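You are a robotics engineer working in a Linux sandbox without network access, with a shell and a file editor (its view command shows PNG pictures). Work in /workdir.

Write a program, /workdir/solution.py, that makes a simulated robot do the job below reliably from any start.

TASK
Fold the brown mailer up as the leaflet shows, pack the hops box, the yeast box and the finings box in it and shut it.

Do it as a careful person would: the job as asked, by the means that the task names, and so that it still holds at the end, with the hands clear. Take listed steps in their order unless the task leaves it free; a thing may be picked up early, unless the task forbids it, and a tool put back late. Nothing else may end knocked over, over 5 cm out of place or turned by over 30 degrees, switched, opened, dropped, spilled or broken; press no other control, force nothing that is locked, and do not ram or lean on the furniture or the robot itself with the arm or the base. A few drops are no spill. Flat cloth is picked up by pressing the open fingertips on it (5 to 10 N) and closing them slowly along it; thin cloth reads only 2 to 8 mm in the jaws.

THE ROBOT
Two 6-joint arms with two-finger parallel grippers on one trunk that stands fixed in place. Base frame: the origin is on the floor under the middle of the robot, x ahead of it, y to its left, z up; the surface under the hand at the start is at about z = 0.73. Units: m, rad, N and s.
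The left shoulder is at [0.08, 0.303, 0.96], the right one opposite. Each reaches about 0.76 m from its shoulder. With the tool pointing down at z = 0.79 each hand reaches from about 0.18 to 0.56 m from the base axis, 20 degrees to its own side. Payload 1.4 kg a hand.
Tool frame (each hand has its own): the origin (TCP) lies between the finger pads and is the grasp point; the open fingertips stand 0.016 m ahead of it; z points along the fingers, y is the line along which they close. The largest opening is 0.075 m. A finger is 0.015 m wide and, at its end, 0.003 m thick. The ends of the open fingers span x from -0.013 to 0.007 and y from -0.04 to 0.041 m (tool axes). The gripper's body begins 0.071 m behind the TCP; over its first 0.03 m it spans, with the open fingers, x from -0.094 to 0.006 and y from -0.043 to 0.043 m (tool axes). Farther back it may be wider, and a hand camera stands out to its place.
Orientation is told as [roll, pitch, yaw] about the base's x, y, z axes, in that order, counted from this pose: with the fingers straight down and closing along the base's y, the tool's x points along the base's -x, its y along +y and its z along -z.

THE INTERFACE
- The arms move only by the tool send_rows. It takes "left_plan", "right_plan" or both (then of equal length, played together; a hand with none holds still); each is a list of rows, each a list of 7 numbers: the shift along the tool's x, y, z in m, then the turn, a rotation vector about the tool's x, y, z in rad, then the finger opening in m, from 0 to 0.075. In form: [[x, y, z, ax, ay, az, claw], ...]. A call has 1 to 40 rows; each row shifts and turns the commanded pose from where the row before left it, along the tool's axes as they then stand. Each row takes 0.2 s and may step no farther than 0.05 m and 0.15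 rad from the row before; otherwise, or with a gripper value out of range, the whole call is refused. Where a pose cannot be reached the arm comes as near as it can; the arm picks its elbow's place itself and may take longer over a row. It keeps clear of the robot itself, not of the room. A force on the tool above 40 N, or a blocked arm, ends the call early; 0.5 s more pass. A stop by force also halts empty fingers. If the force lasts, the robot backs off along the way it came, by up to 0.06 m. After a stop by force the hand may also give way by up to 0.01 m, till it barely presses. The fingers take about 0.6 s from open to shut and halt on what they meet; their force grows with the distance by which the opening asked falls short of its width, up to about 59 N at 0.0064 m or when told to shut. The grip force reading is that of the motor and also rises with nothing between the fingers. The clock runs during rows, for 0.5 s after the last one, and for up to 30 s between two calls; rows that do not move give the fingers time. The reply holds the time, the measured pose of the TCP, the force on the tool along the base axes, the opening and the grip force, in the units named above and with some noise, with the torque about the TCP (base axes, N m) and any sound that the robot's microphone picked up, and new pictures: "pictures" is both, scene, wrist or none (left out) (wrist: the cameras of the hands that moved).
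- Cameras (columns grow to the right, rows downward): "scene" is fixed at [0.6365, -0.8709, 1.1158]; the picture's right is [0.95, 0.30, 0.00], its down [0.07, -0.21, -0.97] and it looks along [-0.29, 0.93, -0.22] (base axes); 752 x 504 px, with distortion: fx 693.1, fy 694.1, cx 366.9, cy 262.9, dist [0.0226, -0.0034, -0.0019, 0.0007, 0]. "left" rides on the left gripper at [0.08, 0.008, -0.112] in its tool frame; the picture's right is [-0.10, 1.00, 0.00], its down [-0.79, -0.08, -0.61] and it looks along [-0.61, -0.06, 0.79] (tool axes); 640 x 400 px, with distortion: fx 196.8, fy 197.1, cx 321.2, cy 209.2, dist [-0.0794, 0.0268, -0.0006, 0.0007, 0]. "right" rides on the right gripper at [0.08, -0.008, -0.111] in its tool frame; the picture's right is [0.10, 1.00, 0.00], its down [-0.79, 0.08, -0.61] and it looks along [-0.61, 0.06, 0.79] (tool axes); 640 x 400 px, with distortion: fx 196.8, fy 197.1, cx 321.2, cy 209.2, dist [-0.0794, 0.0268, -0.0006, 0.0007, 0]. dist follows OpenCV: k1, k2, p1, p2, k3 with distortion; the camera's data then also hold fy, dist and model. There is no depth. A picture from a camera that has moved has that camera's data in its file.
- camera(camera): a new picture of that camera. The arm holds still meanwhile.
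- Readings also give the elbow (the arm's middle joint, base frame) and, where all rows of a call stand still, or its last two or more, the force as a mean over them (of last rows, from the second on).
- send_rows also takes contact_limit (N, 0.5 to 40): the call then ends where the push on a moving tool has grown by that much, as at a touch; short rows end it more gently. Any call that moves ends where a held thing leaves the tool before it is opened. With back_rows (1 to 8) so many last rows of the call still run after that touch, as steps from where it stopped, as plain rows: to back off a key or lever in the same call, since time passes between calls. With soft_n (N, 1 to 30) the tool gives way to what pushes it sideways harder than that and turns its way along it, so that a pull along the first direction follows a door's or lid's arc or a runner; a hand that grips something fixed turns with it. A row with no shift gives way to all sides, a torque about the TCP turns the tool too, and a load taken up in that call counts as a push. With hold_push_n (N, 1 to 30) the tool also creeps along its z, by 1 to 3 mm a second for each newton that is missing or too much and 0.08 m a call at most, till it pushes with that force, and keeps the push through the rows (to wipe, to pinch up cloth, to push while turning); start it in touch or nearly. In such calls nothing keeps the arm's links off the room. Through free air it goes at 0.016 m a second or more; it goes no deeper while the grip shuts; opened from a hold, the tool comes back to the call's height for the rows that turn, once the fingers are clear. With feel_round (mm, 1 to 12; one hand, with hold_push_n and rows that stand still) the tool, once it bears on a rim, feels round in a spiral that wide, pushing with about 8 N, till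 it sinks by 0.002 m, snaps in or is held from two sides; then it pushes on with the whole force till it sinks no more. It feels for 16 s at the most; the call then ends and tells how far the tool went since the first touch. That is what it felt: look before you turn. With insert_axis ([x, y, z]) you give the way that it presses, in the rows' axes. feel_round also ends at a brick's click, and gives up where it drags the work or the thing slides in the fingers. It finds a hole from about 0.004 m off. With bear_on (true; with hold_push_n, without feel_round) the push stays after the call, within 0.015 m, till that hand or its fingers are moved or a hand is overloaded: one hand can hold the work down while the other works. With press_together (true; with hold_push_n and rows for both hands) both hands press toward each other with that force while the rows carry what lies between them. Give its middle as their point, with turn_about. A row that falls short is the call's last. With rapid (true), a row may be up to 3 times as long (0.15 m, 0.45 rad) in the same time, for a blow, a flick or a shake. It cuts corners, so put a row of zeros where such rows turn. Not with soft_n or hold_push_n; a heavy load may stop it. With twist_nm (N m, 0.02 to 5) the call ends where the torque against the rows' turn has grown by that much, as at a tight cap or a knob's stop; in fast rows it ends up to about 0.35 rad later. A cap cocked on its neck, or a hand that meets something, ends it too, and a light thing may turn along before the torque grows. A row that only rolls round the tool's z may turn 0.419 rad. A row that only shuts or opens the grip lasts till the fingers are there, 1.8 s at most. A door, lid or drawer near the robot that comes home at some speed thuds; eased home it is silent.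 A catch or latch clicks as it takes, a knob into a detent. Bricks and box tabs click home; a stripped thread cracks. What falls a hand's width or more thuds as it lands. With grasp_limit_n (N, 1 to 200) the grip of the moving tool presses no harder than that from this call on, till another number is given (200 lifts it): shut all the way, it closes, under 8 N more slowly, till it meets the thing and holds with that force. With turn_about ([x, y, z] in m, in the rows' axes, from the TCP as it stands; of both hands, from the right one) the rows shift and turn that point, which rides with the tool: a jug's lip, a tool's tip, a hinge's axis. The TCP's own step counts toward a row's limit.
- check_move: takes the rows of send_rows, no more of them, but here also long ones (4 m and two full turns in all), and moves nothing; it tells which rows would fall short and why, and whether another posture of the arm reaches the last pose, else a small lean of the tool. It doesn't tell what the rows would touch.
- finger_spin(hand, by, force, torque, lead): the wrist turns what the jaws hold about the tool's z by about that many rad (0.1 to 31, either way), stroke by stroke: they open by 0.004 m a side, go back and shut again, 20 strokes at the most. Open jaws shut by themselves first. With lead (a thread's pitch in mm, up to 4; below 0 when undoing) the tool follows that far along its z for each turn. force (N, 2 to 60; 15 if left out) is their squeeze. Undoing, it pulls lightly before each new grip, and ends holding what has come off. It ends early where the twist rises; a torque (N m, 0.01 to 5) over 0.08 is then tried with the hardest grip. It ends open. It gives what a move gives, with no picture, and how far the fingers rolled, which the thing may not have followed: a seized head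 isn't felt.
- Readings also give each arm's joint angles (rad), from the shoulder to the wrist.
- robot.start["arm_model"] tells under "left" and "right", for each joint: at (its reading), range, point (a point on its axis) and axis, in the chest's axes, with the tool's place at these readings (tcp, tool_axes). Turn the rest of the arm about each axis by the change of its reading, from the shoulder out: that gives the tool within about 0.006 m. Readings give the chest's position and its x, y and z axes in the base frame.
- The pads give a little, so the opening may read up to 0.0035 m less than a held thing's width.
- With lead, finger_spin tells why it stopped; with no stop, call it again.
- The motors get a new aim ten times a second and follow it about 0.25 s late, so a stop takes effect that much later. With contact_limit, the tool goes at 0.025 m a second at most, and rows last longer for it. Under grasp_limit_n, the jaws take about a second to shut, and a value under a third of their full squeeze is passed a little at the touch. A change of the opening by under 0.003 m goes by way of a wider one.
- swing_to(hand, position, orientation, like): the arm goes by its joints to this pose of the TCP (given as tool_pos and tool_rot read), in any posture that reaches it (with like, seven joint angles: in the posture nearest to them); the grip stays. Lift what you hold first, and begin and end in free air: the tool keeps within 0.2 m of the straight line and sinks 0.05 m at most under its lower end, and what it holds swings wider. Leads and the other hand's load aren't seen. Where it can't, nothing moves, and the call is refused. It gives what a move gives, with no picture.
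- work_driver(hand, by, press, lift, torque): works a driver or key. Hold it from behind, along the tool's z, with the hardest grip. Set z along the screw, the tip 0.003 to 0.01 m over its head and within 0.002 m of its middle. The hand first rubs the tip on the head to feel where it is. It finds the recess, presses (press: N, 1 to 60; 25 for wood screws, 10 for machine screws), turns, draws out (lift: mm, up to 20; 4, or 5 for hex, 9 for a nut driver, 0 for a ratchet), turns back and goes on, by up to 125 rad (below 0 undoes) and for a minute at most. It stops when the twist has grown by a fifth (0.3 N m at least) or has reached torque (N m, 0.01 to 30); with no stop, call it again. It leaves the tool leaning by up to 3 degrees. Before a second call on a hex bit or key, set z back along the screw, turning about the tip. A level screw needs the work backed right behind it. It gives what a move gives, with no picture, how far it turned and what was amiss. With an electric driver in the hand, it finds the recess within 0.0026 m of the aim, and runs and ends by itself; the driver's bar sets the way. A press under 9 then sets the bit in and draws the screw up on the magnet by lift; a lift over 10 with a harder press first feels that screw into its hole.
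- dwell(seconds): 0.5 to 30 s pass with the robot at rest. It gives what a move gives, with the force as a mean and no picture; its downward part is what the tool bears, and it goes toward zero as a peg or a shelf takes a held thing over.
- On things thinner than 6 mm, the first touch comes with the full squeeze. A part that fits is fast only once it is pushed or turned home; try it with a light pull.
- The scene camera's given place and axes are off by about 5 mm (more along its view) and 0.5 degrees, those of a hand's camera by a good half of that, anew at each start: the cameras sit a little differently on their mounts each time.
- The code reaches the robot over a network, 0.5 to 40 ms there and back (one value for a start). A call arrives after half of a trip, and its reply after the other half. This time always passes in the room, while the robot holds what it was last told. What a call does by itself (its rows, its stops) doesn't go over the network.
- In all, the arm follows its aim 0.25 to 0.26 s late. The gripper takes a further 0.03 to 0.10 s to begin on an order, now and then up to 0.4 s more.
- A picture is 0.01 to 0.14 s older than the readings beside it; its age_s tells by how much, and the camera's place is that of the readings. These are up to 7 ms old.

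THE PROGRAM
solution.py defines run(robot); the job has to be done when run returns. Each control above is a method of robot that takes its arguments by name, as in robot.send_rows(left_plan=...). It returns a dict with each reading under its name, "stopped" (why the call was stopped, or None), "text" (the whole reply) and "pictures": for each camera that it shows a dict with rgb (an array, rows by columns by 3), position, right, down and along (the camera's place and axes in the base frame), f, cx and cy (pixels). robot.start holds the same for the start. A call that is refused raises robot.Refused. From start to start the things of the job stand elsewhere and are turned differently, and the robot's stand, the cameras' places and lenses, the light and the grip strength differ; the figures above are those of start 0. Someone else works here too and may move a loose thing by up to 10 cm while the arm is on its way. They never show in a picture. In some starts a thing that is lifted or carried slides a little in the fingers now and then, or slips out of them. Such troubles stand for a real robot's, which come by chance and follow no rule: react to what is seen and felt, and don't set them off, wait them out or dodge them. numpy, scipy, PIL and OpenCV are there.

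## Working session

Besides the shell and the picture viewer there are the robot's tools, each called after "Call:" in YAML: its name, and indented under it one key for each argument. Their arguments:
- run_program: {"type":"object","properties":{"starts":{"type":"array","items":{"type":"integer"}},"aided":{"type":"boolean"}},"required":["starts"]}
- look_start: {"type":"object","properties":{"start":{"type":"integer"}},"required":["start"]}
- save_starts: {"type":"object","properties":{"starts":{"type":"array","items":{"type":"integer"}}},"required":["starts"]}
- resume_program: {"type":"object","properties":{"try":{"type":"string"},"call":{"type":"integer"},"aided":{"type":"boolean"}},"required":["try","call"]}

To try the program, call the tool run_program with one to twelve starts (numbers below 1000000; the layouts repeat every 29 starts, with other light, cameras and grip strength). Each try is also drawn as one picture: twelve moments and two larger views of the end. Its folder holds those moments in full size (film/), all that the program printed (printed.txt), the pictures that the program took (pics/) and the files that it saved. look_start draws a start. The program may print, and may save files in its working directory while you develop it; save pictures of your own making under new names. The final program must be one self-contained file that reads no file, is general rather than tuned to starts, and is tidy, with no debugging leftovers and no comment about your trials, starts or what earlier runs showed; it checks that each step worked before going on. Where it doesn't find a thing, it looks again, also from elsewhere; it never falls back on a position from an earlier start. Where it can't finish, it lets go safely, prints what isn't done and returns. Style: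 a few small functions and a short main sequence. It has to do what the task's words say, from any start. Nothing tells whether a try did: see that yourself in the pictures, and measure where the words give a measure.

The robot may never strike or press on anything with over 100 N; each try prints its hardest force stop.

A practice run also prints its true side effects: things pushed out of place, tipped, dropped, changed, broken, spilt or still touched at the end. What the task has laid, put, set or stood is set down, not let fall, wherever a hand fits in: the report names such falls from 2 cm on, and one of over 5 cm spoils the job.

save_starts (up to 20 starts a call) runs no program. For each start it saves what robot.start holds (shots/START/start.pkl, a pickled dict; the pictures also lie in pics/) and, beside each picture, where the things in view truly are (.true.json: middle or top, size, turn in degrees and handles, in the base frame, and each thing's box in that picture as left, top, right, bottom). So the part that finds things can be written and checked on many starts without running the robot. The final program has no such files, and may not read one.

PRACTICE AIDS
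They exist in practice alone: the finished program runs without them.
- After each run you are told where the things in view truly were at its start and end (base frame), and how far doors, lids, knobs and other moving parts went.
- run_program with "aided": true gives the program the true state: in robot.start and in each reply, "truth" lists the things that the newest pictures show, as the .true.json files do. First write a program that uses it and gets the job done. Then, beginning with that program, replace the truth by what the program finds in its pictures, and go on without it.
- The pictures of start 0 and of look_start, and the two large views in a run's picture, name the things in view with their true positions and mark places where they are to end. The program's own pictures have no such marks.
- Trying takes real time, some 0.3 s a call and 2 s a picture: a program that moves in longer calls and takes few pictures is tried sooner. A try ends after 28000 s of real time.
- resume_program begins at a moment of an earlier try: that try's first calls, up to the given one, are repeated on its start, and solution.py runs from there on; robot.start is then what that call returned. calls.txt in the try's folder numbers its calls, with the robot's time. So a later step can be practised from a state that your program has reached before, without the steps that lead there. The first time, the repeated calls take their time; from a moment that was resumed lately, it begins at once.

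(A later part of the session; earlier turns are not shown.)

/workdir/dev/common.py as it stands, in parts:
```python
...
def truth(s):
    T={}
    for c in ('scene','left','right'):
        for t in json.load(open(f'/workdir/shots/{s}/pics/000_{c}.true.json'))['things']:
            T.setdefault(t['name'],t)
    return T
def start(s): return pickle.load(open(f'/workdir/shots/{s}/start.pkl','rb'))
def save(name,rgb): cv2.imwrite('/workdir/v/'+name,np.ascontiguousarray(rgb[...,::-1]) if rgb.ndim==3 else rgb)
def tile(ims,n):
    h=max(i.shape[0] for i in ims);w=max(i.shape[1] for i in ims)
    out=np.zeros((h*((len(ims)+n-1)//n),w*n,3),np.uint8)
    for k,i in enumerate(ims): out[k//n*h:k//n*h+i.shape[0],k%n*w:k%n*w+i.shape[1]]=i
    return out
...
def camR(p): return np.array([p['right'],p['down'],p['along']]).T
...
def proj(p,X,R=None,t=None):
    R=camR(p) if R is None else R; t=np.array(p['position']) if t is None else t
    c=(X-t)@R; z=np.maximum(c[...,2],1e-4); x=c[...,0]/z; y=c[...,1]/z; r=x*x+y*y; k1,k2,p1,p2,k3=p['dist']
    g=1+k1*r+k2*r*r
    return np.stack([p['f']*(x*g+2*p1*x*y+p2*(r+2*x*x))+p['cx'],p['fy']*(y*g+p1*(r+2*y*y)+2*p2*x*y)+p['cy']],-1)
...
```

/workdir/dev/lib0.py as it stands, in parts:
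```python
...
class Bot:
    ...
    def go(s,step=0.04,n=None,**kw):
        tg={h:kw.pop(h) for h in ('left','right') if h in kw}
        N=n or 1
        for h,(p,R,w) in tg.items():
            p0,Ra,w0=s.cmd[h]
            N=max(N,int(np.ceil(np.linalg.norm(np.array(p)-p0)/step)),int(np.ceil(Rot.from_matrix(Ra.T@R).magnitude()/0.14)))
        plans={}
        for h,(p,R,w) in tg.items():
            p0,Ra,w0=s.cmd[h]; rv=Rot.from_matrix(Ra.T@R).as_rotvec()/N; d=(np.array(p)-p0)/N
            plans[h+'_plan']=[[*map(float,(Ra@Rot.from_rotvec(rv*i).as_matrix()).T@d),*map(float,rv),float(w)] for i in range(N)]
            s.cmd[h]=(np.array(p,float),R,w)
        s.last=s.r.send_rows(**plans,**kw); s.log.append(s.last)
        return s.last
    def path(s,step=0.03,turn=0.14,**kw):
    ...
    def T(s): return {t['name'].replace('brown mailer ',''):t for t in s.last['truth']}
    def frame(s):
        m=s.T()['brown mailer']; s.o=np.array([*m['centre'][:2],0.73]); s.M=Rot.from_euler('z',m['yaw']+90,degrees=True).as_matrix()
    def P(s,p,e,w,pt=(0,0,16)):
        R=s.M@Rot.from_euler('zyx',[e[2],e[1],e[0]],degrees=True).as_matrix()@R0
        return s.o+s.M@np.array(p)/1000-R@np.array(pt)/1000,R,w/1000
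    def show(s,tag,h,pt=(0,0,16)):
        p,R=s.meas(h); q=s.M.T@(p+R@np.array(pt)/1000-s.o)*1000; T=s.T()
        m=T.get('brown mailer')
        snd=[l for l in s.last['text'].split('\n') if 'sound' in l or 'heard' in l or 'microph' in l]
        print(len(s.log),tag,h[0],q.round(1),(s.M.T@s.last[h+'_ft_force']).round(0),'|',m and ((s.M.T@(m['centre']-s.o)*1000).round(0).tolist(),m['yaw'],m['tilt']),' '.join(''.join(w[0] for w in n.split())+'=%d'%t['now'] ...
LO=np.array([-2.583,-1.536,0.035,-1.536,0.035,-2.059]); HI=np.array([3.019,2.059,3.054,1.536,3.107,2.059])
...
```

View /workdir/v/a.png

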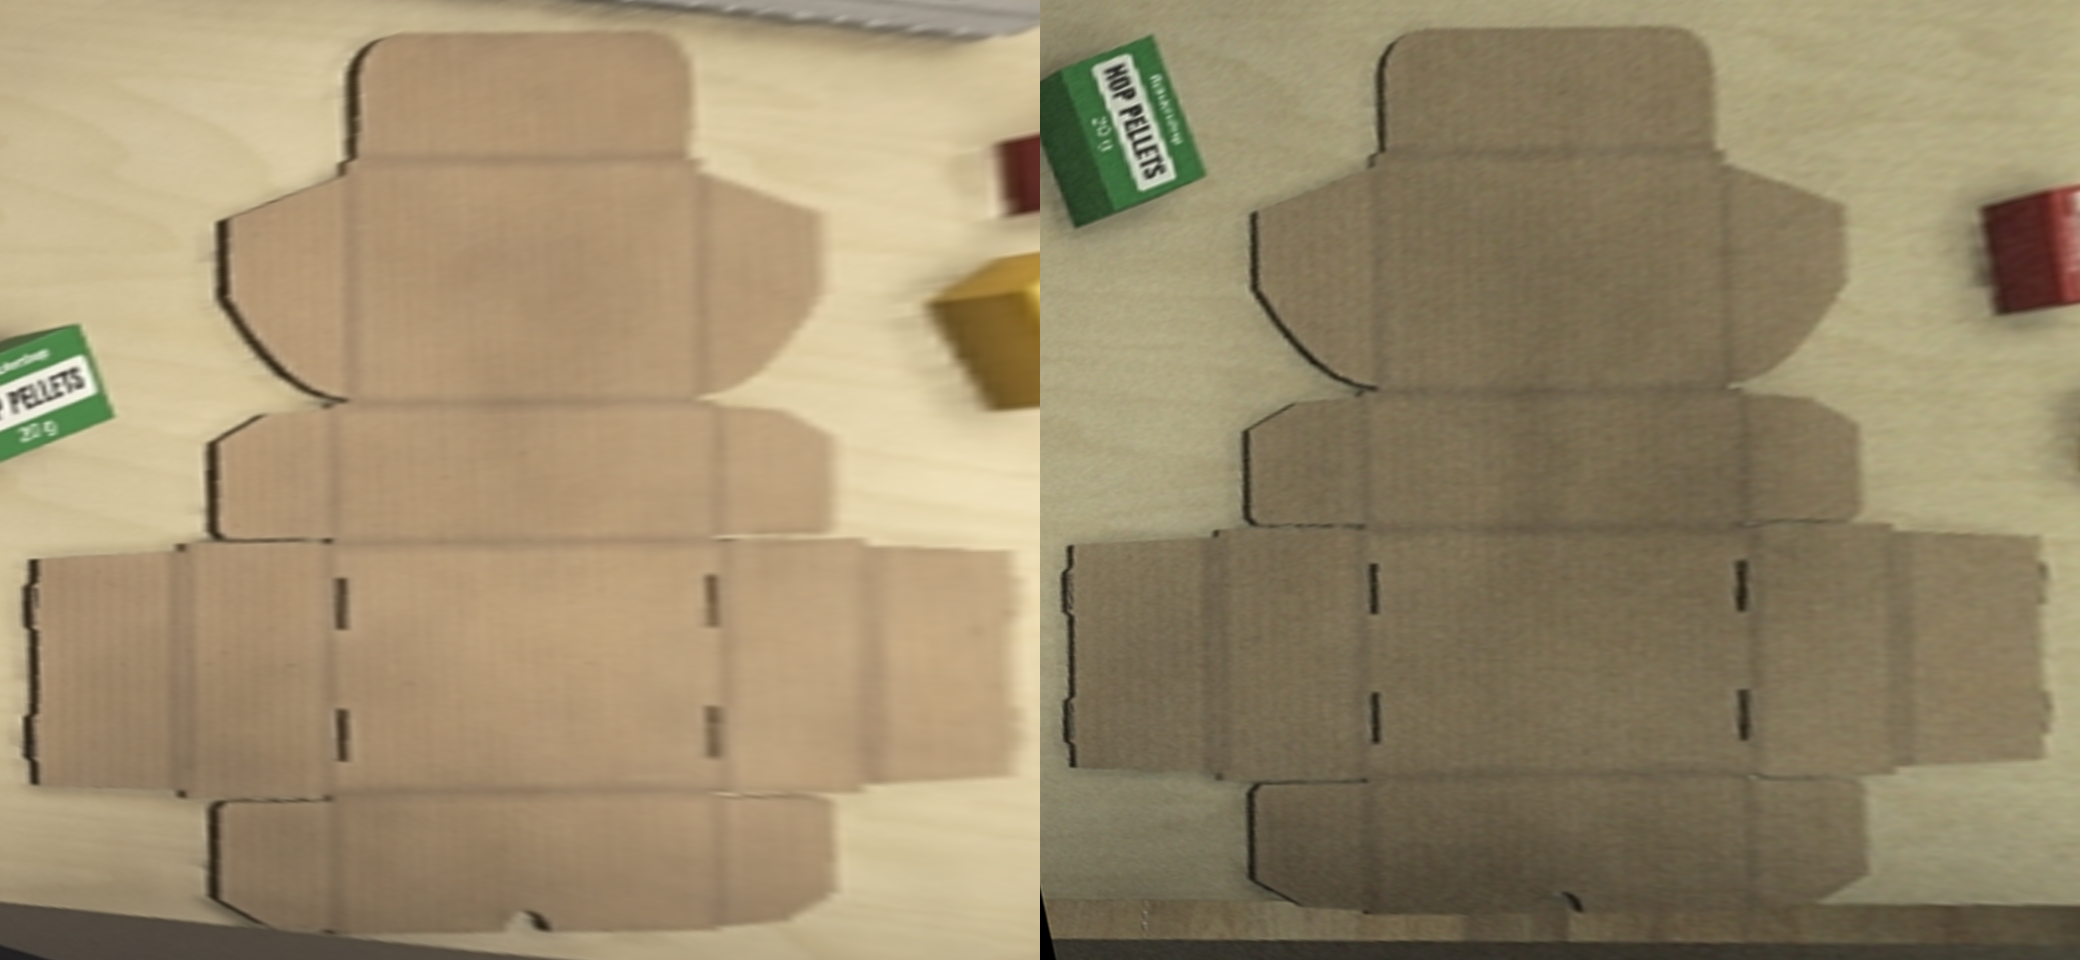

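```bash
cd /workdir && sed -i "s/s.log.append(s.last)/s.last['cmd']=dict(s.cmd); s.log.append(s.last)/" dev/lib0.py && cat > dev/e3.py <<'E'
def run(robot):
    b=Bot(robot); b.frame(); P=b.P
    pt=(0,-37.5,16); e=(0,-12,-90); v=30
    b.path(right=[P((20,-85,40),(15,0,0),0)],left=[P((-142,v,60),e,75,pt)])
    b.path(right=[P((20,-85,12),(15,0,0),0)],left=[P((-135,v,12),e,75,pt)],pictures='wrist')
    b.path(right=[P((20,-85,-8),(15,0,0),0)],left=[P((-134,v,2),e,75,pt)],step=0.005); b.show('down','left',pt)
    p,R,w=b.cmd['left']
    for w in (63,55,45):
        pt=(0,-w/2,16); b.path(left=[(p,R,w/1000)],pictures='wrist' if w==55 else 'none'); b.show('close','left',pt)
    b.path(left=[P((-116,v,8),e,w,pt)],step=0.003); b.show('lift','left',pt)
    b.path(left=[P((-112,v,18),e,w,pt)],step=0.005); b.show('lift','left',pt)
    def arc(a,r=52): 
        a=np.radians(a); return P((-61.5-r*np.cos(a),v,r*np.sin(a)),e,w,pt)
    b.path(left=[arc(35)],step=0.005,pictures='wrist'); b.show('lift','left',pt)
    b.path(left=[arc(47),arc(60)],step=0.005,pictures='wrist'); b.show('lift','left',pt)
    if b.T()['front wall']['now']>20:
      w=75; pt=(0,-w/2,16)
      b.path(left=[arc(55,75),arc(40,85),arc(10,85)],pictures='wrist'); b.show('free','left',pt)
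      cur=10
      for top in (70,90,110,130):
        b.path(left=[arc(a) for a in np.linspace(cur,top,int((top-cur)/12)+2)]); b.show('fold %d'%top,'left',pt)
        cur=max(10,top-90)
        b.path(left=[arc(a) for a in np.linspace(top,cur,int((top-cur)/15)+2)[1:]]); b.show('back','left',pt)
      for i in range(2):
        b.last=robot.dwell(seconds=4); b.show('wait','left',pt)
    pickle.dump(b.log,open('log.pkl','wb'))
E
cat dev/lib0.py dev/e3.py > solution.py
```

```text
(no output)
```

Call:
run_program:
  starts: [6]
  aided: true

```text
start 6: the program ran to its end; ended at 13 s after 10 calls; force stops 0; side effects: refill box is still touched; picture: runs/007_start6/film.png
truly, at the start (base frame, m): brown mailer middle [0.391, -0.047, 0.731], turned -92.0 degrees; hops box middle [0.602, 0.195, 0.738], turned -26.0 degrees; brown mailer inside top [0.395, -0.047, 0.733], turned -92.0 degrees; yeast box middle [0.543, -0.317, 0.738], turned -75.0 degrees; finings box middle [0.689, -0.358, 0.738], turned -34.0 degrees; brown mailer right inner wall middle [0.383, -0.255, 0.731], turned to 0.0 degrees (shut 90.0, open 0.0); brown mailer right wall top middle [0.385, -0.218, 0.731], turned to 0.0 degrees (shut 90.0, open 0.0); brown mailer right front ear middle [0.292, -0.166, 0.731], turned to -0.0 degrees (shut 90.0, open 0.0); brown mailer right outer wall middle [0.386, -0.18, 0.731], turned to 0.0 degrees (shut 90.0, open 0.0); brown mailer left front ear middle [0.301, 0.079, 0.731], turned to -0.0 degrees (shut 90.0, open 0.0); brown mailer right back ear middle [0.481, -0.173, 0.731], turned to 0.0 degrees (shut 90.0, open 0.0); brown mailer front wall middle [0.295, -0.043, 0.731], turned to 0.0 degrees (shut 90.0, open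 0.0); brown mailer left outer wall middle [0.396, 0.086, 0.731], turned to 0.0 degrees (shut 90.0, open 0.0); brown mailer left wall top middle [0.398, 0.124, 0.731], turned to 0.0 degrees (shut 90.0, open 0.0); brown mailer left inner wall middle [0.399, 0.161, 0.731], turned to 0.0 degrees (shut 90.0, open 0.0); brown mailer back wall middle [0.487, -0.051, 0.731], turned to -0.0 degrees (shut 90.0, open 0.0)
truly, at the end (base frame, m): brown mailer middle [0.392, -0.046, 0.731], turned -93.0 degrees; hops box middle [0.602, 0.195, 0.738], turned -26.0 degrees; brown mailer inside top [0.396, -0.047, 0.733], turned -93.0 degrees; yeast box middle [0.543, -0.317, 0.738], turned -75.0 degrees; finings box middle [0.689, -0.358, 0.738], turned -34.0 degrees; brown mailer right outer wall middle [0.386, -0.179, 0.732], turned to 0.0 degrees (shut 90.0, open 0.0); brown mailer front wall middle [0.296, -0.042, 0.732], turned to 0.0 degrees (shut 90.0, open 0.0); brown mailer right wall top middle [0.384, -0.217, 0.732], turned to 0.0 degrees (shut 90.0, open 0.0); brown mailer right back ear middle [0.481, -0.173, 0.732], turned to 0.0 degrees (shut 90.0, open 0.0); brown mailer right inner wall middle [0.382, -0.254, 0.732], turned to -0.0 degrees (shut 90.0, open 0.0); brown mailer left front ear middle [0.303, 0.08, 0.732], turned to -0.0 degrees (shut 90.0, open 0.0); brown mailer right front ear middle [0.292, -0.164, 0.732], turned to 0.0 degrees (shut 90.0, open 0.0); brown mailer back wall middle [0.488, -0.051, 0.731], turned to 0.0 degrees (shut 90.0, open 0.0); brown mailer left outer wall middle [0.398, 0.086, 0.732], turned to -0.0 degrees (shut 90.0, open 0.0); brown mailer right lid wing middle [0.577, -0.168, 0.732], turned to 0.0 degrees (shut 90.0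, open 0.0); brown mailer left wall top middle [0.4, 0.124, 0.732], turned to 0.0 degrees (shut 90.0, open 0.0)
truly, parts that move: brown mailer right inner wall turns from 90 (shut) to 0 (open) degrees: 0 at the start, 0 to 0 on the way, -0 at the end; brown mailer right wall top turns from 90 (shut) to 0 (open) degrees: 0 at the start, 0 to 0 on the way, 0 at the end; brown mailer right front ear turns from 90 (shut) to 0 (open) degrees: -0 at the start, -0 to -0 on the way, 0 at the end; brown mailer right outer wall turns from 90 (shut) to 0 (open) degrees: 0 at the start, 0 to 0 on the way, 0 at the end; brown mailer left front ear turns from 90 (shut) to 0 (open) degrees: -0 at the start, -0 to -0 on the way, -0 at the end; brown mailer right back ear turns from 90 (shut) to 0 (open) degrees: 0 at the start, 0 to 0 on the way, 0 at the end; brown mailer front wall turns from 90 (shut) to 0 (open) degrees: 0 at the start, 0 to 0 on the way, 0 at the end; brown mailer left outer wall turns from 90 (shut) to 0 (open) degrees: 0 at the start, 0 to 0 on the way, -0 at the end
3 down l [-136.9   28.9    4. ] [-1.  2.  4.] | ([0.0, 0.0, 1.0], -92.0, 0) 
4 close l [-130.8   28.9    4.6] [-0. -1.  3.] | ([0.0, 0.0, 1.0], -92.0, 0) 
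5 close l [-128.3   29.8    5.2] [ 0. -2.  2.] | ([1.0, 0.0, 1.0], -93.0, 0) 
6 close l [-122.    29.6    6. ] [-2.  4.  2.] | ([1.0, 0.0, 1.0], -93.0, 0) 
7 lift l [-118.8   28.7    7.2] [-2.  3. -0.] | ([1.0, 0.0, 1.0], -93.0, 0) 
8 lift l [-114.6   28.3   14.5] [-0. -2. -3.] | ([1.0, 1.0, 1.0], -93.0, 0) 
9 lift l [-105.6   29.2   26.3] [-1. -1. -3.] | ([1.0, 1.0, 1.0], -93.0, 0) 
10 lift l [-87.8  28.7  43. ] [-1.  1. -3.] | ([1.0, 1.0, 1.0], -93.0, 0)
```

```bash
cd /workdir/dev && cat > fit0.py <<'E'
from common import *
from scipy.ndimage import map_coordinates
HALF=[(-130.3,11),(-130.3,95),(-126.5,131),(-113,153.5),(-68,153.5),(-64.5,150),None,(-62,154),(-62,168),(-58,169),(-55.5,242),(-44,242),(-43,245.5),(-22,245.5),(-21,242),(21,242),(22,245.5),(43,245.5),(44,242),(55.5,242),(58,169),(62,168),(62,154),None,(64.5,150),(68,153.5),(113,153.5),(126.5,131),(128,110),None,(137,106),(146,120),(162,135),(182,148),(222,148),(243,88),(250,87),(251,83),(292,82),(302,79),(309,72),(312,62),(312,0)]
def samples(step=5):
    X=[];N=[]
    for sg in (1,-1):
        for a,b in zip(HALF,HALF[1:]):
            if a is None or b is None: continue
            a=np.array(a,float);b=np.array(b,float);L=np.linalg.norm(b-a)
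            if L<6: continue
            d=(b-a)/L;n=np.array([-d[1],d[0]]);k=max(1,int(L/step))
            for t in (np.arange(k)+.5)/k: X.append((a+t*(b-a))*[1,sg]);N.append(n*[1,sg])
    return np.c_[np.array(X)/1000,np.zeros(len(X))],np.c_[N,np.zeros(len(X))]
X0,N0=samples()
def fit(p,o,M,R=None,t=None,ranges=(24,16,10,6,4,3,3)):
    """camera pose in the mailer frame"""
    R=M.T@camR(p) if R is None else R; t=M.T@(np.array(p['position'])-o) if t is None else t
    Ri,ti=R.copy(),t.copy()
    f=np.log(cv2.GaussianBlur(p['rgb'].astype(np.float32),(0,0),0.7)+6)
    for rg in ranges:
        X=X0.copy(); X[:,2]=np.where(((t-X)*N0).sum(1)>0,0.0,0.003)
        q=proj(p,X,R,t); tq=proj(p,X+np.cross(N0,[0,0,1])*1e-3,R,t)-q; n=np.c_[tq[:,1],-tq[:,0]]; n/=np.linalg.norm(n,axis=1)[:,None]+1e-12
        n*=np.sign(((proj(p,X+N0*1e-3,R,t)-q)*n).sum(1))[:,None]
        H,W=f.shape[:2]; c=(X-t)@R
        ok=(q[:,0]>4)&(q[:,0]<W-4)&(q[:,1]>4)&(q[:,1]<H-4)&(c[:,2]>0.02)
        s=np.arange(-rg-4,rg+4.01,0.5); pts=q[:,None]+s[None,:,None]*n[:,None]
        F=np.stack([map_coordinates(f[...,k],[pts[...,1],pts[...,0]],order=1,mode='nearest') for k in range(3)],-1)
        g=F[:,10:-6,1]-F[:,6:-10,1]; out=F[:,16:];ins=F[:,:-16]
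        good=(out[...,0]-out[...,2]>0.2)&(ins[...,0]-ins[...,2]>0.25)&((ins[...,0]-ins[...,1])-(out[...,0]-out[...,1])>0.03)
        g=np.where(good,g,0); k=g.argmax(1); ok&=g.max(1)>0.06
        i=np.arange(len(k));kk=np.clip(k,1,g.shape[1]-2);a,b_,c_=g[i,kk-1],g[i,kk],g[i,kk+1]
        d=s[8:-8][k]+0.5*np.clip(0.5*(a-c_)/(a-2*b_+c_-1e-9),-.5,.5)
        tgt=(q+d[:,None]*n)[ok];Xo=X[ok];no=n[ok]
        for it in range(8):
            def res(x): return ((proj(p,Xo,Rot.from_rotvec(x[:3]).as_matrix()@R,t+x[3:])-tgt)*no).sum(1)
            r=res(np.zeros(6));J=np.array([(res(e*1e-5)-r)/1e-5 for e in np.eye(6)]).T
            sc=max(0.5,rg/6);w=1/(1+(r/sc)**2)/sc**2
            pr=np.r_[Rot.from_matrix(R@Ri.T).as_rotvec(),t-ti];Pw=np.diag(1/np.r_[[.05]*3,[.012]*3]**2)*(5 if rg>6 else 1)
            x=-np.linalg.solve(J.T@(J*w[:,None])+Pw,J.T@(w*r)+Pw@pr)
            R=Rot.from_rotvec(x[:3]).as_matrix()@R;t=t+x[3:]
    return R,t,r,np.where(ok)[0],tgt
def rpy(r,p,y): return Rot.from_euler('xyz',[r,p,y]).as_matrix()@np.diag([-1.,1,-1])
def err(r,h,o,M):
    p=r['pictures'][h];R,t,res,idx,tgt=fit(p,o,M)
    Rt=rpy(*r[h+'_tool_rot']);pt=np.array(r[h+'_tool_pos'])+Rt[:,2]*.016
    dR=M@R@camR(p).T; tip=o+M@t+dR@(pt-p['position'])
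    im=p['rgb'].copy()
    for a in proj(p,X0,R,t): 
        if abs(a).max()<2000: cv2.circle(im,tuple(int(round(x)) for x in a),1,(255,0,255),-1)
    return np.degrees(Rot.from_matrix(dR).as_rotvec()),(tip-pt)*1000,(abs(res)<1).sum(),np.median(abs(res)),im,Rt
if __name__=='__main__':
    for s in range(1,13):
        S=start(s);o,M=frame(truth(s))
        print(s,*[f'{h} rot {e[0].round(1)} tip {e[1].round(1)} n {e[2]} {e[3]:.2f}' for h in ('left','right') for e in [err(S,h,o,M)]])
    ims=[]
    for f in ('004_start6','005_start6','007_start6'):
      for r in pickle.load(open(f'../runs/{f}/log.pkl','rb')):
        if 'left' in r['pictures']:
            o,M=frame({t['name']:t for t in r['truth']});e=err(r,'left',o,M);ims.append(e[4])
            print(f,r['left_tool_pos'],r['left_tool_rot'],f'rot {e[0].round(1)} tool {(e[5].T@e[0]).round(1)} tip {e[1].round(1)} n {e[2]} {e[3]:.2f}')
    save('a.png',tile(ims[-4:],2))
E
python3 fit0.py
```

```text
1 left rot [-0.6  0.6  2.3] tip [1.6 5.3 4.5] n 286 0.27 right rot [ 0.7 -0.5  1.7] tip [-2.2  1.7  2.8] n 260 0.28
2 left rot [ 1.2  2.3 -3.1] tip [2.6 9.4 0.8] n 237 0.25 right rot [ 2.8 -1.8 -0.5] tip [ 0.8 -3.1 -0.7] n 191 0.23
3 left rot [-0.6  1.1 -2.1] tip [-0.8  7.2  2.1] n 280 0.32 right rot [0.4 0.9 0.7] tip [ 4.  -5.1  1.8] n 256 0.32
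4 left rot [ 1.7 -2.1 -0.9] tip [ 4.6  1.1 -1.3] n 265 0.26 right rot [0.7 3.4 2.6] tip [-7.1 -0.5  1.9] n 282 0.27
5 left rot [ 1.  -0.2  0.1] tip [-2.2  1.2  3.8] n 211 0.34 right rot [-0.7 -3.6 -1.7] tip [ 2.8 -4.2 -6.7] n 137 0.19
6 left rot [ 0.8 -2.3  0.4] tip [ 0.3 -1.9  1. ] n 270 0.29 right rot [-0.6  2.1 -0.5] tip [-0.3 -3.8 -0.7] n 273 0.30
7 left rot [ 1.3  1.3 -0.5] tip [ 1.1  6.6 -1.7] n 198 0.30 right rot [ 0.4 -5.8  0.9] tip [ 1.1 -5.1 -5.5] n 200 0.15
8 left rot [-2.3  2.   1.4] tip [ 4.2 -1.   1.7] n 226 0.20 right rot [-0.8 -3.9 -1.1] tip [  0.8 -10.2  -3.7] n 168 0.16
9 left rot [1.2 2.3 2. ] tip [ 0.2  9.  -0.2] n 264 0.23 right rot [ 1.4 -1.4 -0.8] tip [-2.9  3.2  6.8] n 265 0.27
10 left rot [ 1.5 -2.3 -3.7] tip [-0.4  1.6  1.9] n 223 0.34 right rot [-0.3  2.   2.1] tip [-4.2 -6.4  3.4] n 234 0.27
11 left rot [-0.3  3.3  2. ] tip [ 0.7  6.3 -1.2] n 217 0.28 right rot [-1.5 -2.8  1.9] tip [4.2 1.  1.3] n 193 0.39
12 left rot [-3.9 -2.1 -1.9] tip [ -5.3 -10.3   4.9] n 223 0.29 right rot [-1.1  0.2  0.2] tip [-2.  -3.   0.3] n 200 0.29
004_start6 [0.3292, 0.0432, 0.9218] [-0.001, 0.264, -0.014] rot [ 0.9 -2.6 -0.1] tool [-0.9 -2.6 -0.1] tip [ 2.  -1.5 -3.7] n 215 0.34
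004_start6 [0.3585, 0.1507, 0.8769] [-0.007, 0.294, -0.016] rot [ 1.3 -2.1 -0.1] tool [-1.3 -2.1 -0.3] tip [ 3.   0.9 -2.1] n 220 0.26
004_start6 [0.3964, 0.1196, 0.8926] [-0.019, 0.258, -0.037] rot [ 1.1 -2.4  0.1] tool [-1.1 -2.4 -0.3] tip [ 3.8  1.1 -3. ] n 214 0.28
004_start6 [0.3936, 0.1206, 0.8941] [-0.013, 0.272, -0.033] rot [ 1.1 -2.2  0. ] tool [-1.1 -2.2 -0.3] tip [ 3.   1.7 -3.5] n 219 0.33
004_start6 [0.2011, 0.3164, 0.8215] [-0.435, -0.252, -0.028] rot [ 1.5 -0.9  0.1] tool [-1.5 -0.7  0.6] tip [-1.1  8.1 -1.8] n 98 0.21
004_start6 [0.1938, 0.3016, 0.8475] [-0.436, -0.248, -0.026] rot [ 1.3 -0.9  0. ] tool [-1.2 -0.7  0.7] tip [ 3.2  5.8 -4.1] n 160 0.23
004_start6 [0.1935, 0.299, 0.8464] [-0.44, -0.243, -0.026] rot [ 1.3 -0.9  0.2] tool [-1.4 -0.7  0.5] tip [ 1.6  5.7 -2.9] n 156 0.20
005_start6 [0.3976, -0.0083, 0.7968] [0.002, 0.192, -0.028] rot [ 1.  -2.6 -0.1] tool [-1.  -2.5 -0.1] tip [ 1.7 -1.5 -4.5] n 154 0.41
005_start6 [0.4289, 0.1217, 0.7838] [0.002, 0.222, -0.023] rot [ 0.7 -2.1 -0. ] tool [-0.8 -2.1 -0.2] tip [ 2.1  2.7 -5.7] n 121 0.30
005_start6 [0.4653, 0.0855, 0.7835] [-0.007, 0.16, -0.042] rot [-0.5 -4.7  0.1] tool [ 0.3 -4.7 -0. ] tip [13.7 -3.6  5.6] n 105 0.19
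005_start6 [0.4706, 0.0836, 0.7856] [-0.015, 0.137, -0.042] rot [ 0.9 -1.8  0.1] tool [-1.  -1.8 -0.2] tip [ 1.6  1.2 -4.2] n 104 0.27
005_start6 [0.3947, 0.1627, 0.7661] [-0.394, 0.002, -0.042] rot [ 1.4 -1.7  0.6] tool [-1.5 -1.8  0.1] tip [ 0.9  4.5 -3.6] n 170 0.30
005_start6 [0.3954, 0.116, 0.8185] [-0.424, 0.002, -0.035] rot [ 1.3 -1.7  0.5] tool [-1.4 -1.7  0.2] tip [ 1.7  3.2 -3. ] n 191 0.34
005_start6 [0.3923, 0.0001, 0.8609] [-0.436, 0.002, -0.037] rot [ 0.6 -2.1  0.7] tool [-0.7 -2.2  0.2] tip [ 2.1  2.9 -4.5] n 132 0.30
007_start6 [0.286, -0.0116, 0.768] [0.192, 0.007, -1.595] rot [ 0.3 -2.3  0.3] tool [-2.3  0.4 -0.3] tip [ 0.7 -7.1 -0.4] n 104 0.24
007_start6 [0.2877, -0.0134, 0.7562] [0.194, -0.001, -1.599] rot [ 0.6 -2.3 -0.2] tool [-2.3  0.6  0.3] tip [ 1.2 -6.9  0.7] n 84 0.16
007_start6 [0.3053, -0.0146, 0.7765] [0.204, -0.004, -1.599] rot [-0.4 -2.2 -1. ] tool [-2.2 -0.6  0.9] tip [ 0.6  1.3 -0.9] n 76 0.37
007_start6 [0.3229, -0.0157, 0.7933] [0.209, -0.004, -1.599] rot [-1.1 -0.9 -1.4] tool [-0.9 -1.3  1.2] tip [2.4 2.7 3.4] n 81 0.57
```

View /workdir/v/a.png

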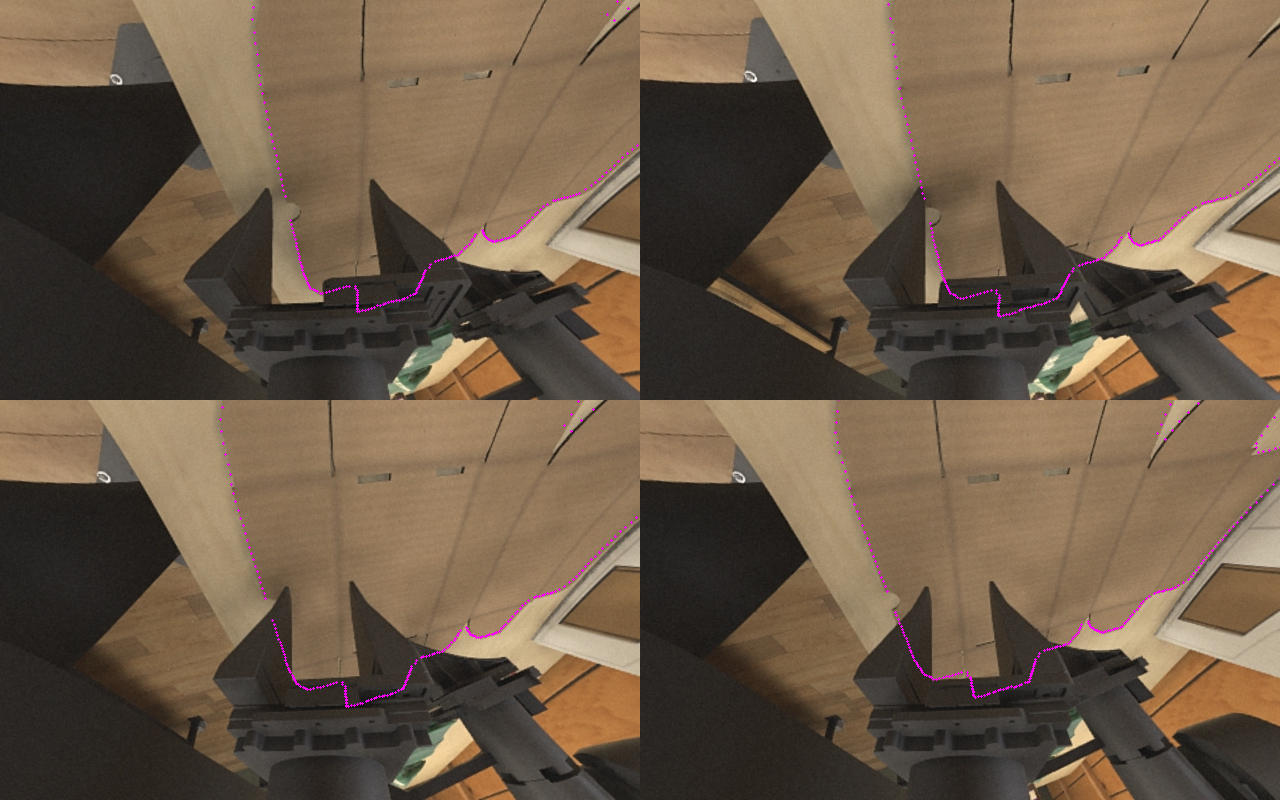

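```bash
cd /workdir && python3 - <<'E'
s=open('dev/e3.py').read()
s=s.replace("e=(0,-12,-90); v=30","e=(0,-5,-90); v=22").replace("(15,0,0),0)","(15,0,90),75)").replace("(20,-85,","(20,-75,").replace("(-134,v,2)","(-131,v,-1)").replace("(63,55,45)","(67,61,55)")
s=s.replace("(15,0,90),75)","(0,0,0),75)").replace("(20,-75,","(55,-120,").replace("-120,-8)","-120,-12)")
s=s.replace("P((-116,v,8),e,w,pt)","P((-116,v,5),e,w,pt)")
open('dev/e3.py','w').write(s)
E
cat dev/lib0.py dev/e3.py > solution.py
```

```text
(no output)
```

Call:
run_program:
  starts: [6]
  aided: true

```text
start 6: the program ran to its end; ended at 14 s after 10 calls; force stops 0; side effects: refill box is still touched; refill box right side is still touched; picture: runs/008_start6/film.png
truly, at the start (base frame, m): brown mailer middle [0.391, -0.047, 0.731], turned -92.0 degrees; hops box middle [0.602, 0.195, 0.738], turned -26.0 degrees; brown mailer inside top [0.395, -0.047, 0.733], turned -92.0 degrees; yeast box middle [0.543, -0.317, 0.738], turned -75.0 degrees; finings box middle [0.689, -0.358, 0.738], turned -34.0 degrees; brown mailer right inner wall middle [0.383, -0.255, 0.731], turned to 0.0 degrees (shut 90.0, open 0.0); brown mailer right wall top middle [0.385, -0.218, 0.731], turned to 0.0 degrees (shut 90.0, open 0.0); brown mailer right front ear middle [0.292, -0.166, 0.731], turned to -0.0 degrees (shut 90.0, open 0.0); brown mailer right outer wall middle [0.386, -0.18, 0.731], turned to 0.0 degrees (shut 90.0, open 0.0); brown mailer left front ear middle [0.301, 0.079, 0.731], turned to -0.0 degrees (shut 90.0, open 0.0); brown mailer right back ear middle [0.481, -0.173, 0.731], turned to 0.0 degrees (shut 90.0, open 0.0); brown mailer front wall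 middle [0.295, -0.043, 0.731], turned to 0.0 degrees (shut 90.0, open 0.0); brown mailer left outer wall middle [0.396, 0.086, 0.731], turned to 0.0 degrees (shut 90.0, open 0.0); brown mailer left wall top middle [0.398, 0.124, 0.731], turned to 0.0 degrees (shut 90.0, open 0.0); brown mailer left inner wall middle [0.399, 0.161, 0.731], turned to 0.0 degrees (shut 90.0, open 0.0); brown mailer back wall middle [0.487, -0.051, 0.731], turned to -0.0 degrees (shut 90.0, open 0.0)
truly, at the end (base frame, m): brown mailer middle [0.395, -0.045, 0.732], turned -94.0 degrees; hops box middle [0.602, 0.195, 0.738], turned -26.0 degrees; brown mailer inside top [0.399, -0.045, 0.733], turned -94.0 degrees; yeast box middle [0.543, -0.317, 0.738], turned -75.0 degrees; finings box middle [0.689, -0.358, 0.738], turned -34.0 degrees; brown mailer right back ear middle [0.48, -0.174, 0.732], turned to 0.1 degrees (shut 90.0, open 0.0); brown mailer right outer wall middle [0.385, -0.178, 0.731], turned to 0.0 degrees (shut 90.0, open 0.0); brown mailer front wall middle [0.299, -0.038, 0.732], turned to 0.4 degrees (shut 90.0, open 0.0); brown mailer right wall top middle [0.382, -0.215, 0.732], turned to 0.1 degrees (shut 90.0, open 0.0); brown mailer right inner wall middle [0.38, -0.252, 0.732], turned to -0.0 degrees (shut 90.0, open 0.0); brown mailer left front ear middle [0.309, 0.084, 0.732], turned to 0.0 degrees (shut 90.0, open 0.0); brown mailer back wall middle [0.491, -0.052, 0.731], turned to 0.0 degrees (shut 90.0, open 0.0); brown mailer right lid wing middle [0.577, -0.171, 0.732], turned to 0.0 degrees (shut 90.0, open 0.0); brown mailer right front ear middle [0.291, -0.16, 0.732], turned to -0.0 degrees (shut 90.0, open 0.0); brown mailer left outer wall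 middle [0.404, 0.088, 0.732], turned to -0.0 degrees (shut 90.0, open 0.0); brown mailer left wall top middle [0.407, 0.126, 0.732], turned to -0.0 degrees (shut 90.0, open 0.0)
truly, parts that move: brown mailer right inner wall turns from 90 (shut) to 0 (open) degrees: 0 at the start, 0 to 0 on the way, -0 at the end; brown mailer right wall top turns from 90 (shut) to 0 (open) degrees: 0 at the start, 0 to 0.1 on the way, 0.1 at the end; brown mailer right front ear turns from 90 (shut) to 0 (open) degrees: -0 at the start, -0 to -0 on the way, -0 at the end; brown mailer right outer wall turns from 90 (shut) to 0 (open) degrees: 0 at the start, 0 to 0.1 on the way, 0 at the end; brown mailer left front ear turns from 90 (shut) to 0 (open) degrees: -0 at the start, -0 to -0 on the way, 0 at the end; brown mailer right back ear turns from 90 (shut) to 0 (open) degrees: 0 at the start, 0 to 0.1 on the way, 0.1 at the end; brown mailer front wall turns from 90 (shut) to 0 (open) degrees: 0 at the start, -0.1 to 2.7 on the way, 0.4 at the end; brown mailer left outer wall turns from 90 (shut) to 0 (open) degrees: 0 at the start, 0 to 0 on the way, -0 at the end
3 down l [-135.4   22.4    3.3] [-5.  5.  8.] | ([0.0, 0.0, 2.0], -92.0, 0) 
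4 close l [-132.1   22.4    3.2] [-4.  0.  8.] | ([0.0, 0.0, 2.0], -92.0, 0) 
5 close l [-129.9   22.5    3.2] [-3.  2.  7.] | ([0.0, 0.0, 2.0], -92.0, 0) fw=0
6 close l [-129.    23.3    3.4] [-3.  2.  6.] | ([1.0, 0.0, 2.0], -92.0, 0) fw=0
7 lift l [-127.5   24.     5.4] [-8.  5.  1.] | ([1.0, 1.0, 2.0], -93.0, 0) fw=0 bw=0
8 lift l [-125.2   25.9   14.4] [-4. -1. -5.] | ([3.0, 1.0, 3.0], -93.0, 2) fw=2 rbe=0 row=0 bw=1
9 lift l [-106.4   21.3   27.1] [-1. -0. -3.] | ([4.0, 2.0, 2.0], -94.0, 0) rbe=0 fw=0 rwt=0
10 lift l [-88.   19.7  44.5] [-3.  2. -2.] | ([4.0, 2.0, 2.0], -94.0, 0) rbe=0 fw=0 rwt=0
```

```bash
cd /workdir && sed -i "s/'=%d'%t\['now'\]/'=%.1f'%t['now']/; s/abs(t.get('now',0))>0)/abs(t.get('now',0))>0.5)/" dev/lib0.py && cat > dev/e4.py <<'E'
def run(robot):
    b=Bot(robot); b.frame(); P=b.P
    pt=(0,37.5,16); e=(-9,0,0); u=3
    b.path(right=[P((0,-50,100),(25,0,0),0)],left=[P((u,255,60),e,75,pt)])
    b.path(right=[P((0,20,12),(25,0,0),0)],left=[P((u,245,12),e,75,pt)],pictures='wrist')
    b.path(right=[P((0,20,-12),(25,0,0),0)],left=[P((u,242,-2),e,75,pt)],step=0.005); b.show('down','left',pt)
    p,R,w=b.cmd['left']
    for w in (67,59,53):
        pt=(0,w/2,16); b.path(left=[(p,R,w/1000)]); b.show('close','left',pt)
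    for y,z in ((227,8),(225,20),(221,35),(213,52),(200,70),(182,88),(160,100),(135,108)):
        b.path(left=[P((u,y,z),e,w,pt)],step=0.008,pictures='scene' if z in (70,) else 'none'); b.show('lift','left',pt)
    b.path(left=[P((u,170,140),e,75,pt),P((u,250,140),e,75,pt)]); b.show('free','left',pt)
    for i in range(2):
        b.last=robot.dwell(seconds=3); b.show('wait','left',pt)
    pickle.dump(b.log,open('log.pkl','wb'))
E
cat dev/lib0.py dev/e4.py > solution.py
```

```text
(no output)
```

Call:
run_program:
  starts: [6]
  aided: true

```text
start 6: the program ran to its end; ended at 25 s after 17 calls; force stops 0; side effects: refill box is still touched; picture: runs/009_start6/film.png
truly, at the start (base frame, m): brown mailer middle [0.391, -0.047, 0.731], turned -92.0 degrees; hops box middle [0.602, 0.195, 0.738], turned -26.0 degrees; brown mailer inside top [0.395, -0.047, 0.733], turned -92.0 degrees; yeast box middle [0.543, -0.317, 0.738], turned -75.0 degrees; finings box middle [0.689, -0.358, 0.738], turned -34.0 degrees; brown mailer right inner wall middle [0.383, -0.255, 0.731], turned to 0.0 degrees (shut 90.0, open 0.0); brown mailer right wall top middle [0.385, -0.218, 0.731], turned to 0.0 degrees (shut 90.0, open 0.0); brown mailer right front ear middle [0.292, -0.166, 0.731], turned to -0.0 degrees (shut 90.0, open 0.0); brown mailer right outer wall middle [0.386, -0.18, 0.731], turned to 0.0 degrees (shut 90.0, open 0.0); brown mailer left front ear middle [0.301, 0.079, 0.731], turned to -0.0 degrees (shut 90.0, open 0.0); brown mailer right back ear middle [0.481, -0.173, 0.731], turned to 0.0 degrees (shut 90.0, open 0.0); brown mailer front wall middle [0.295, -0.043, 0.731], turned to 0.0 degrees (shut 90.0,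 open 0.0); brown mailer left outer wall middle [0.396, 0.086, 0.731], turned to 0.0 degrees (shut 90.0, open 0.0); brown mailer left wall top middle [0.398, 0.124, 0.731], turned to 0.0 degrees (shut 90.0, open 0.0); brown mailer left inner wall middle [0.399, 0.161, 0.731], turned to 0.0 degrees (shut 90.0, open 0.0); brown mailer back wall middle [0.487, -0.051, 0.731], turned to -0.0 degrees (shut 90.0, open 0.0)
truly, at the end (base frame, m): brown mailer middle [0.391, -0.046, 0.731], turned -92.0 degrees; hops box middle [0.602, 0.195, 0.738], turned -26.0 degrees; brown mailer inside top [0.395, -0.046, 0.733], turned -92.0 degrees; yeast box middle [0.543, -0.317, 0.738], turned -75.0 degrees; finings box middle [0.689, -0.358, 0.738], turned -34.0 degrees; brown mailer back wall middle [0.487, -0.05, 0.731], turned to 0.0 degrees (shut 90.0, open 0.0); brown mailer front wall middle [0.295, -0.043, 0.731], turned to 0.0 degrees (shut 90.0, open 0.0); brown mailer left outer wall middle [0.396, 0.087, 0.732], turned to 0.4 degrees (shut 90.0, open 0.0); brown mailer right outer wall middle [0.386, -0.179, 0.731], turned to 0.0 degrees (shut 90.0, open 0.0); brown mailer left back ear middle [0.49, 0.073, 0.731], turned to 0.0 degrees (shut 90.0, open 0.0); brown mailer left front ear middle [0.301, 0.08, 0.732], turned to 0.0 degrees (shut 90.0, open 0.0); brown mailer left inner wall middle [0.399, 0.162, 0.732], turned to -0.3 degrees (shut 90.0, open 0.0); brown mailer right back ear middle [0.481, -0.172, 0.732], turned to 0.0 degrees (shut 90.0, open 0.0); brown mailer right front ear middle [0.292, -0.165, 0.732], turned to 0.0 degrees (shut 90.0, open 0.0); brown mailer left wall top middle [0.398, 0.125, 0.732], turned to -0.4 degrees (shut 90.0, open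 0.0); brown mailer right wall top middle [0.384, -0.217, 0.732], turned to -0.0 degrees (shut 90.0, open 0.0)
truly, parts that move: brown mailer right inner wall turns from 90 (shut) to 0 (open) degrees: 0 at the start, 0 to 0 on the way, 0 at the end; brown mailer right wall top turns from 90 (shut) to 0 (open) degrees: 0 at the start, 0 to 0 on the way, -0 at the end; brown mailer right front ear turns from 90 (shut) to 0 (open) degrees: -0 at the start, -0 to -0 on the way, 0 at the end; brown mailer right outer wall turns from 90 (shut) to 0 (open) degrees: 0 at the start, 0 to 0 on the way, 0 at the end; brown mailer left front ear turns from 90 (shut) to 0 (open) degrees: -0 at the start, -0 to -0 on the way, 0 at the end; brown mailer right back ear turns from 90 (shut) to 0 (open) degrees: 0 at the start, 0 to 0 on the way, 0 at the end; brown mailer front wall turns from 90 (shut) to 0 (open) degrees: 0 at the start, 0 to 0 on the way, 0 at the end; brown mailer left outer wall turns from 90 (shut) to 0 (open) degrees: 0 at the start, 0 to 5.4 on the way, 0.4 at the end
3 down l [  2.8 243.8   0.2] [0. 1. 4.] | ([0.0, 0.0, 1.0], -92.0, 0) 
4 close l [  3.  239.8   0.1] [-2.  1.  4.] | ([0.0, 0.0, 1.0], -92.0, 0) 
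5 close l [  3.1 239.2   0.3] [1. 1. 1.] | ([0.0, 0.0, 1.0], -92.0, 0) 
6 close l [  2.9 238.5   0.3] [4. 3. 2.] | ([0.0, 0.0, 1.0], -92.0, 0) 
7 lift l [  3.  237.9   4.9] [ 3.  4. -3.] | ([0.0, 0.0, 1.0], -92.0, 0) low=1.5
8 lift l [  3.3 236.9  17.1] [ 1.  5. -3.] | ([0.0, 0.0, 1.0], -92.0, 0) liw=3.1 lwt=3.3 low=3.3
9 lift l [  3.1 233.8  31.7] [ 1.  4. -3.] | ([0.0, 0.0, 1.0], -92.0, 0) liw=7.0 lwt=7.4 low=5.4
10 lift l [  2.5 217.   49.3] [ 1.  1. -4.] | ([0.0, 0.0, 1.0], -92.0, 0) 
11 lift l [  4.9 202.2  67. ] [ 1. -1. -3.] | ([0.0, 0.0, 1.0], -92.0, 0) 
12 lift l [  4.1 183.5  84.7] [ 1. -0. -3.] | ([0.0, 0.0, 1.0], -92.0, 0) 
13 lift l [  5.3 160.1 100.3] [-7.  3.  1.] | ([0.0, 0.0, 1.0], -92.0, 0) 
14 lift l [  4.1 134.8 108.3] [-7.  4. -1.] | ([0.0, 0.0, 1.0], -92.0, 0) 
15 free l [  2.7 250.5 137.6] [ 6. -1. -0.] | ([-0.0, 1.0, 1.0], -92.0, 0) 
15 wait l [  2.5 251.3 137.8] [ 3. -0. -1.] | ([-0.0, 1.0, 1.0], -92.0, 0) 
15 wait l [  2.6 251.4 138. ] [ 3. -1. -2.] | ([-0.0, 1.0, 1.0], -92.0, 0)
```

```bash
cd /workdir && cat > dev/e5.py <<'E'
def run(robot):
    b=Bot(robot); b.frame(); P=b.P
    b.cmd=pickle.load(open('/workdir/runs/009_start6/log.pkl','rb'))[8]['cmd']
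    e=(-9,0,0); u=3; w=53; pt=(0,w/2,16)
    for y,z in ((221,35),(217,35),(213,35),(209,35),(205,35),(200,35),(195,33),(190,30)):
        b.path(left=[P((u,y,z),e,w,pt)],step=0.008,pictures='wrist'); b.show('lift','left',pt)
    pickle.dump(b.log,open('log.pkl','wb'))
E
cat dev/lib0.py dev/e5.py > solution.py
```

```text
(no output)
```

Call:
resume_program:
  try: "runs/009_start6"
  call: 9
  aided: true

```text
start 6: the program ran to its end; ended at 16 s after 8 calls; force stops 0; side effects: refill box is still touched; picture: runs/010_start6/film.png
truly, at the start (base frame, m): brown mailer middle [0.391, -0.047, 0.731], turned -92.0 degrees; hops box middle [0.602, 0.195, 0.738], turned -26.0 degrees; brown mailer inside top [0.395, -0.047, 0.733], turned -92.0 degrees; yeast box middle [0.543, -0.317, 0.738], turned -75.0 degrees; finings box middle [0.689, -0.358, 0.738], turned -34.0 degrees; brown mailer right inner wall middle [0.383, -0.255, 0.731], turned to 0.0 degrees (shut 90.0, open 0.0); brown mailer right wall top middle [0.385, -0.218, 0.731], turned to 0.0 degrees (shut 90.0, open 0.0); brown mailer right front ear middle [0.292, -0.166, 0.731], turned to -0.0 degrees (shut 90.0, open 0.0); brown mailer right outer wall middle [0.386, -0.18, 0.731], turned to 0.0 degrees (shut 90.0, open 0.0); brown mailer left front ear middle [0.301, 0.079, 0.731], turned to -0.0 degrees (shut 90.0, open 0.0); brown mailer right back ear middle [0.481, -0.173, 0.731], turned to 0.0 degrees (shut 90.0, open 0.0); brown mailer front wall middle [0.295, -0.043, 0.731], turned to 0.0 degrees (shut 90.0, open 0.0); brown mailer left outer wall middle [0.396, 0.086, 0.731], turned to 0.0 degrees (shut 90.0, open 0.0); brown mailer left wall top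 middle [0.398, 0.124, 0.731], turned to 0.0 degrees (shut 90.0, open 0.0); brown mailer left inner wall middle [0.399, 0.161, 0.731], turned to 0.0 degrees (shut 90.0, open 0.0); brown mailer back wall middle [0.487, -0.051, 0.731], turned to -0.0 degrees (shut 90.0, open 0.0)
truly, at the end (base frame, m): brown mailer middle [0.391, -0.047, 0.731], turned -92.0 degrees; hops box middle [0.602, 0.195, 0.738], turned -26.0 degrees; brown mailer inside top [0.395, -0.047, 0.733], turned -92.0 degrees; yeast box middle [0.543, -0.317, 0.738], turned -75.0 degrees; finings box middle [0.689, -0.358, 0.738], turned -34.0 degrees; brown mailer left wall top middle [0.398, 0.124, 0.732], turned to -0.2 degrees (shut 90.0, open 0.0); brown mailer left outer wall middle [0.396, 0.086, 0.732], turned to 0.2 degrees (shut 90.0, open 0.0); brown mailer left inner wall middle [0.399, 0.161, 0.732], turned to -0.1 degrees (shut 90.0, open 0.0); brown mailer back wall middle [0.487, -0.05, 0.731], turned to 0.0 degrees (shut 90.0, open 0.0); brown mailer front wall middle [0.295, -0.043, 0.731], turned to 0.0 degrees (shut 90.0, open 0.0); brown mailer left back ear middle [0.49, 0.072, 0.731], turned to 0.0 degrees (shut 90.0, open 0.0); brown mailer left front ear middle [0.301, 0.08, 0.732], turned to 0.0 degrees (shut 90.0, open 0.0); brown mailer right outer wall middle [0.386, -0.179, 0.731], turned to 0.0 degrees (shut 90.0, open 0.0); brown mailer right back ear middle [0.481, -0.173, 0.732], turned to 0.0 degrees (shut 90.0, open 0.0); brown mailer right front ear middle [0.292, -0.165, 0.732], turned to 0.0 degrees (shut 90.0, open 0.0); brown mailer right wall top middle [0.384, -0.217, 0.732], turned to -0.0 degrees (shut 90.0, open 0.0)
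truly, parts that move: brown mailer right inner wall turns from 90 (shut) to 0 (open) degrees: 0 at the start, 0 to 0 on the way, 0 at the end; brown mailer right wall top turns from 90 (shut) to 0 (open) degrees: 0 at the start, 0 to 0 on the way, -0 at the end; brown mailer right front ear turns from 90 (shut) to 0 (open) degrees: -0 at the start, -0 to -0 on the way, 0 at the end; brown mailer right outer wall turns from 90 (shut) to 0 (open) degrees: 0 at the start, 0 to 0 on the way, 0 at the end; brown mailer left front ear turns from 90 (shut) to 0 (open) degrees: -0 at the start, -0 to -0 on the way, 0 at the end; brown mailer right back ear turns from 90 (shut) to 0 (open) degrees: 0 at the start, 0 to 0 on the way, 0 at the end; brown mailer front wall turns from 90 (shut) to 0 (open) degrees: 0 at the start, 0 to 0 on the way, 0 at the end; brown mailer left outer wall turns from 90 (shut) to 0 (open) degrees: 0 at the start, 0 to 5.6 on the way, 0.2 at the end
1 lift l [  3.2 233.6  32.6] [ 1.  4. -2.] | ([0.0, 0.0, 1.0], -92.0, 0) liw=7.2 lwt=7.6 low=5.6
2 lift l [  0.3 221.2  33.7] [-0.  1. -1.] | ([0.0, 0.0, 1.0], -92.0, 0) 
3 lift l [  1.2 215.5  34.8] [-3.  1.  0.] | ([0.0, 0.0, 1.0], -92.0, 0) 
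4 lift l [  1.9 211.5  35.4] [-6.  2.  2.] | ([0.0, 0.0, 1.0], -92.0, 0) 
5 lift l [  2.6 207.   36. ] [-5.  3.  2.] | ([0.0, 0.0, 1.0], -92.0, 0) 
6 lift l [  3.4 201.8  36.1] [-6.  4.  2.] | ([0.0, 0.0, 1.0], -92.0, 0) 
7 lift l [  2.1 197.   33.9] [-6.  3.  2.] | ([0.0, 0.0, 1.0], -92.0, 0) 
8 lift l [  1.  191.8  31.5] [-5.  2.  1.] | ([0.0, 0.0, 1.0], -92.0, 0)
```

```bash
cd /workdir/dev && python3 -c "
from common import *
L=pickle.load(open('../runs/010_start6/log.pkl','rb'))
a=cv2.resize(L[0]['pictures']['left']['rgb'][100:240,290:430],None,fx=5,fy=5,interpolation=cv2.INTER_CUBIC)
L=pickle.load(open('../runs/003_start8/log.pkl','rb'))
ims=[r['pictures']['scene']['rgb'][0:400,180:752] for r in L if 'scene' in r['pictures']]
b=cv2.resize((255*(ims[2][210:350,100:240]/255.)**.6).astype(np.uint8),None,fx=5,fy=5,interpolation=cv2.INTER_CUBIC)
save('a.png',tile([a,b],2))
"
```

```text
(no output)
```

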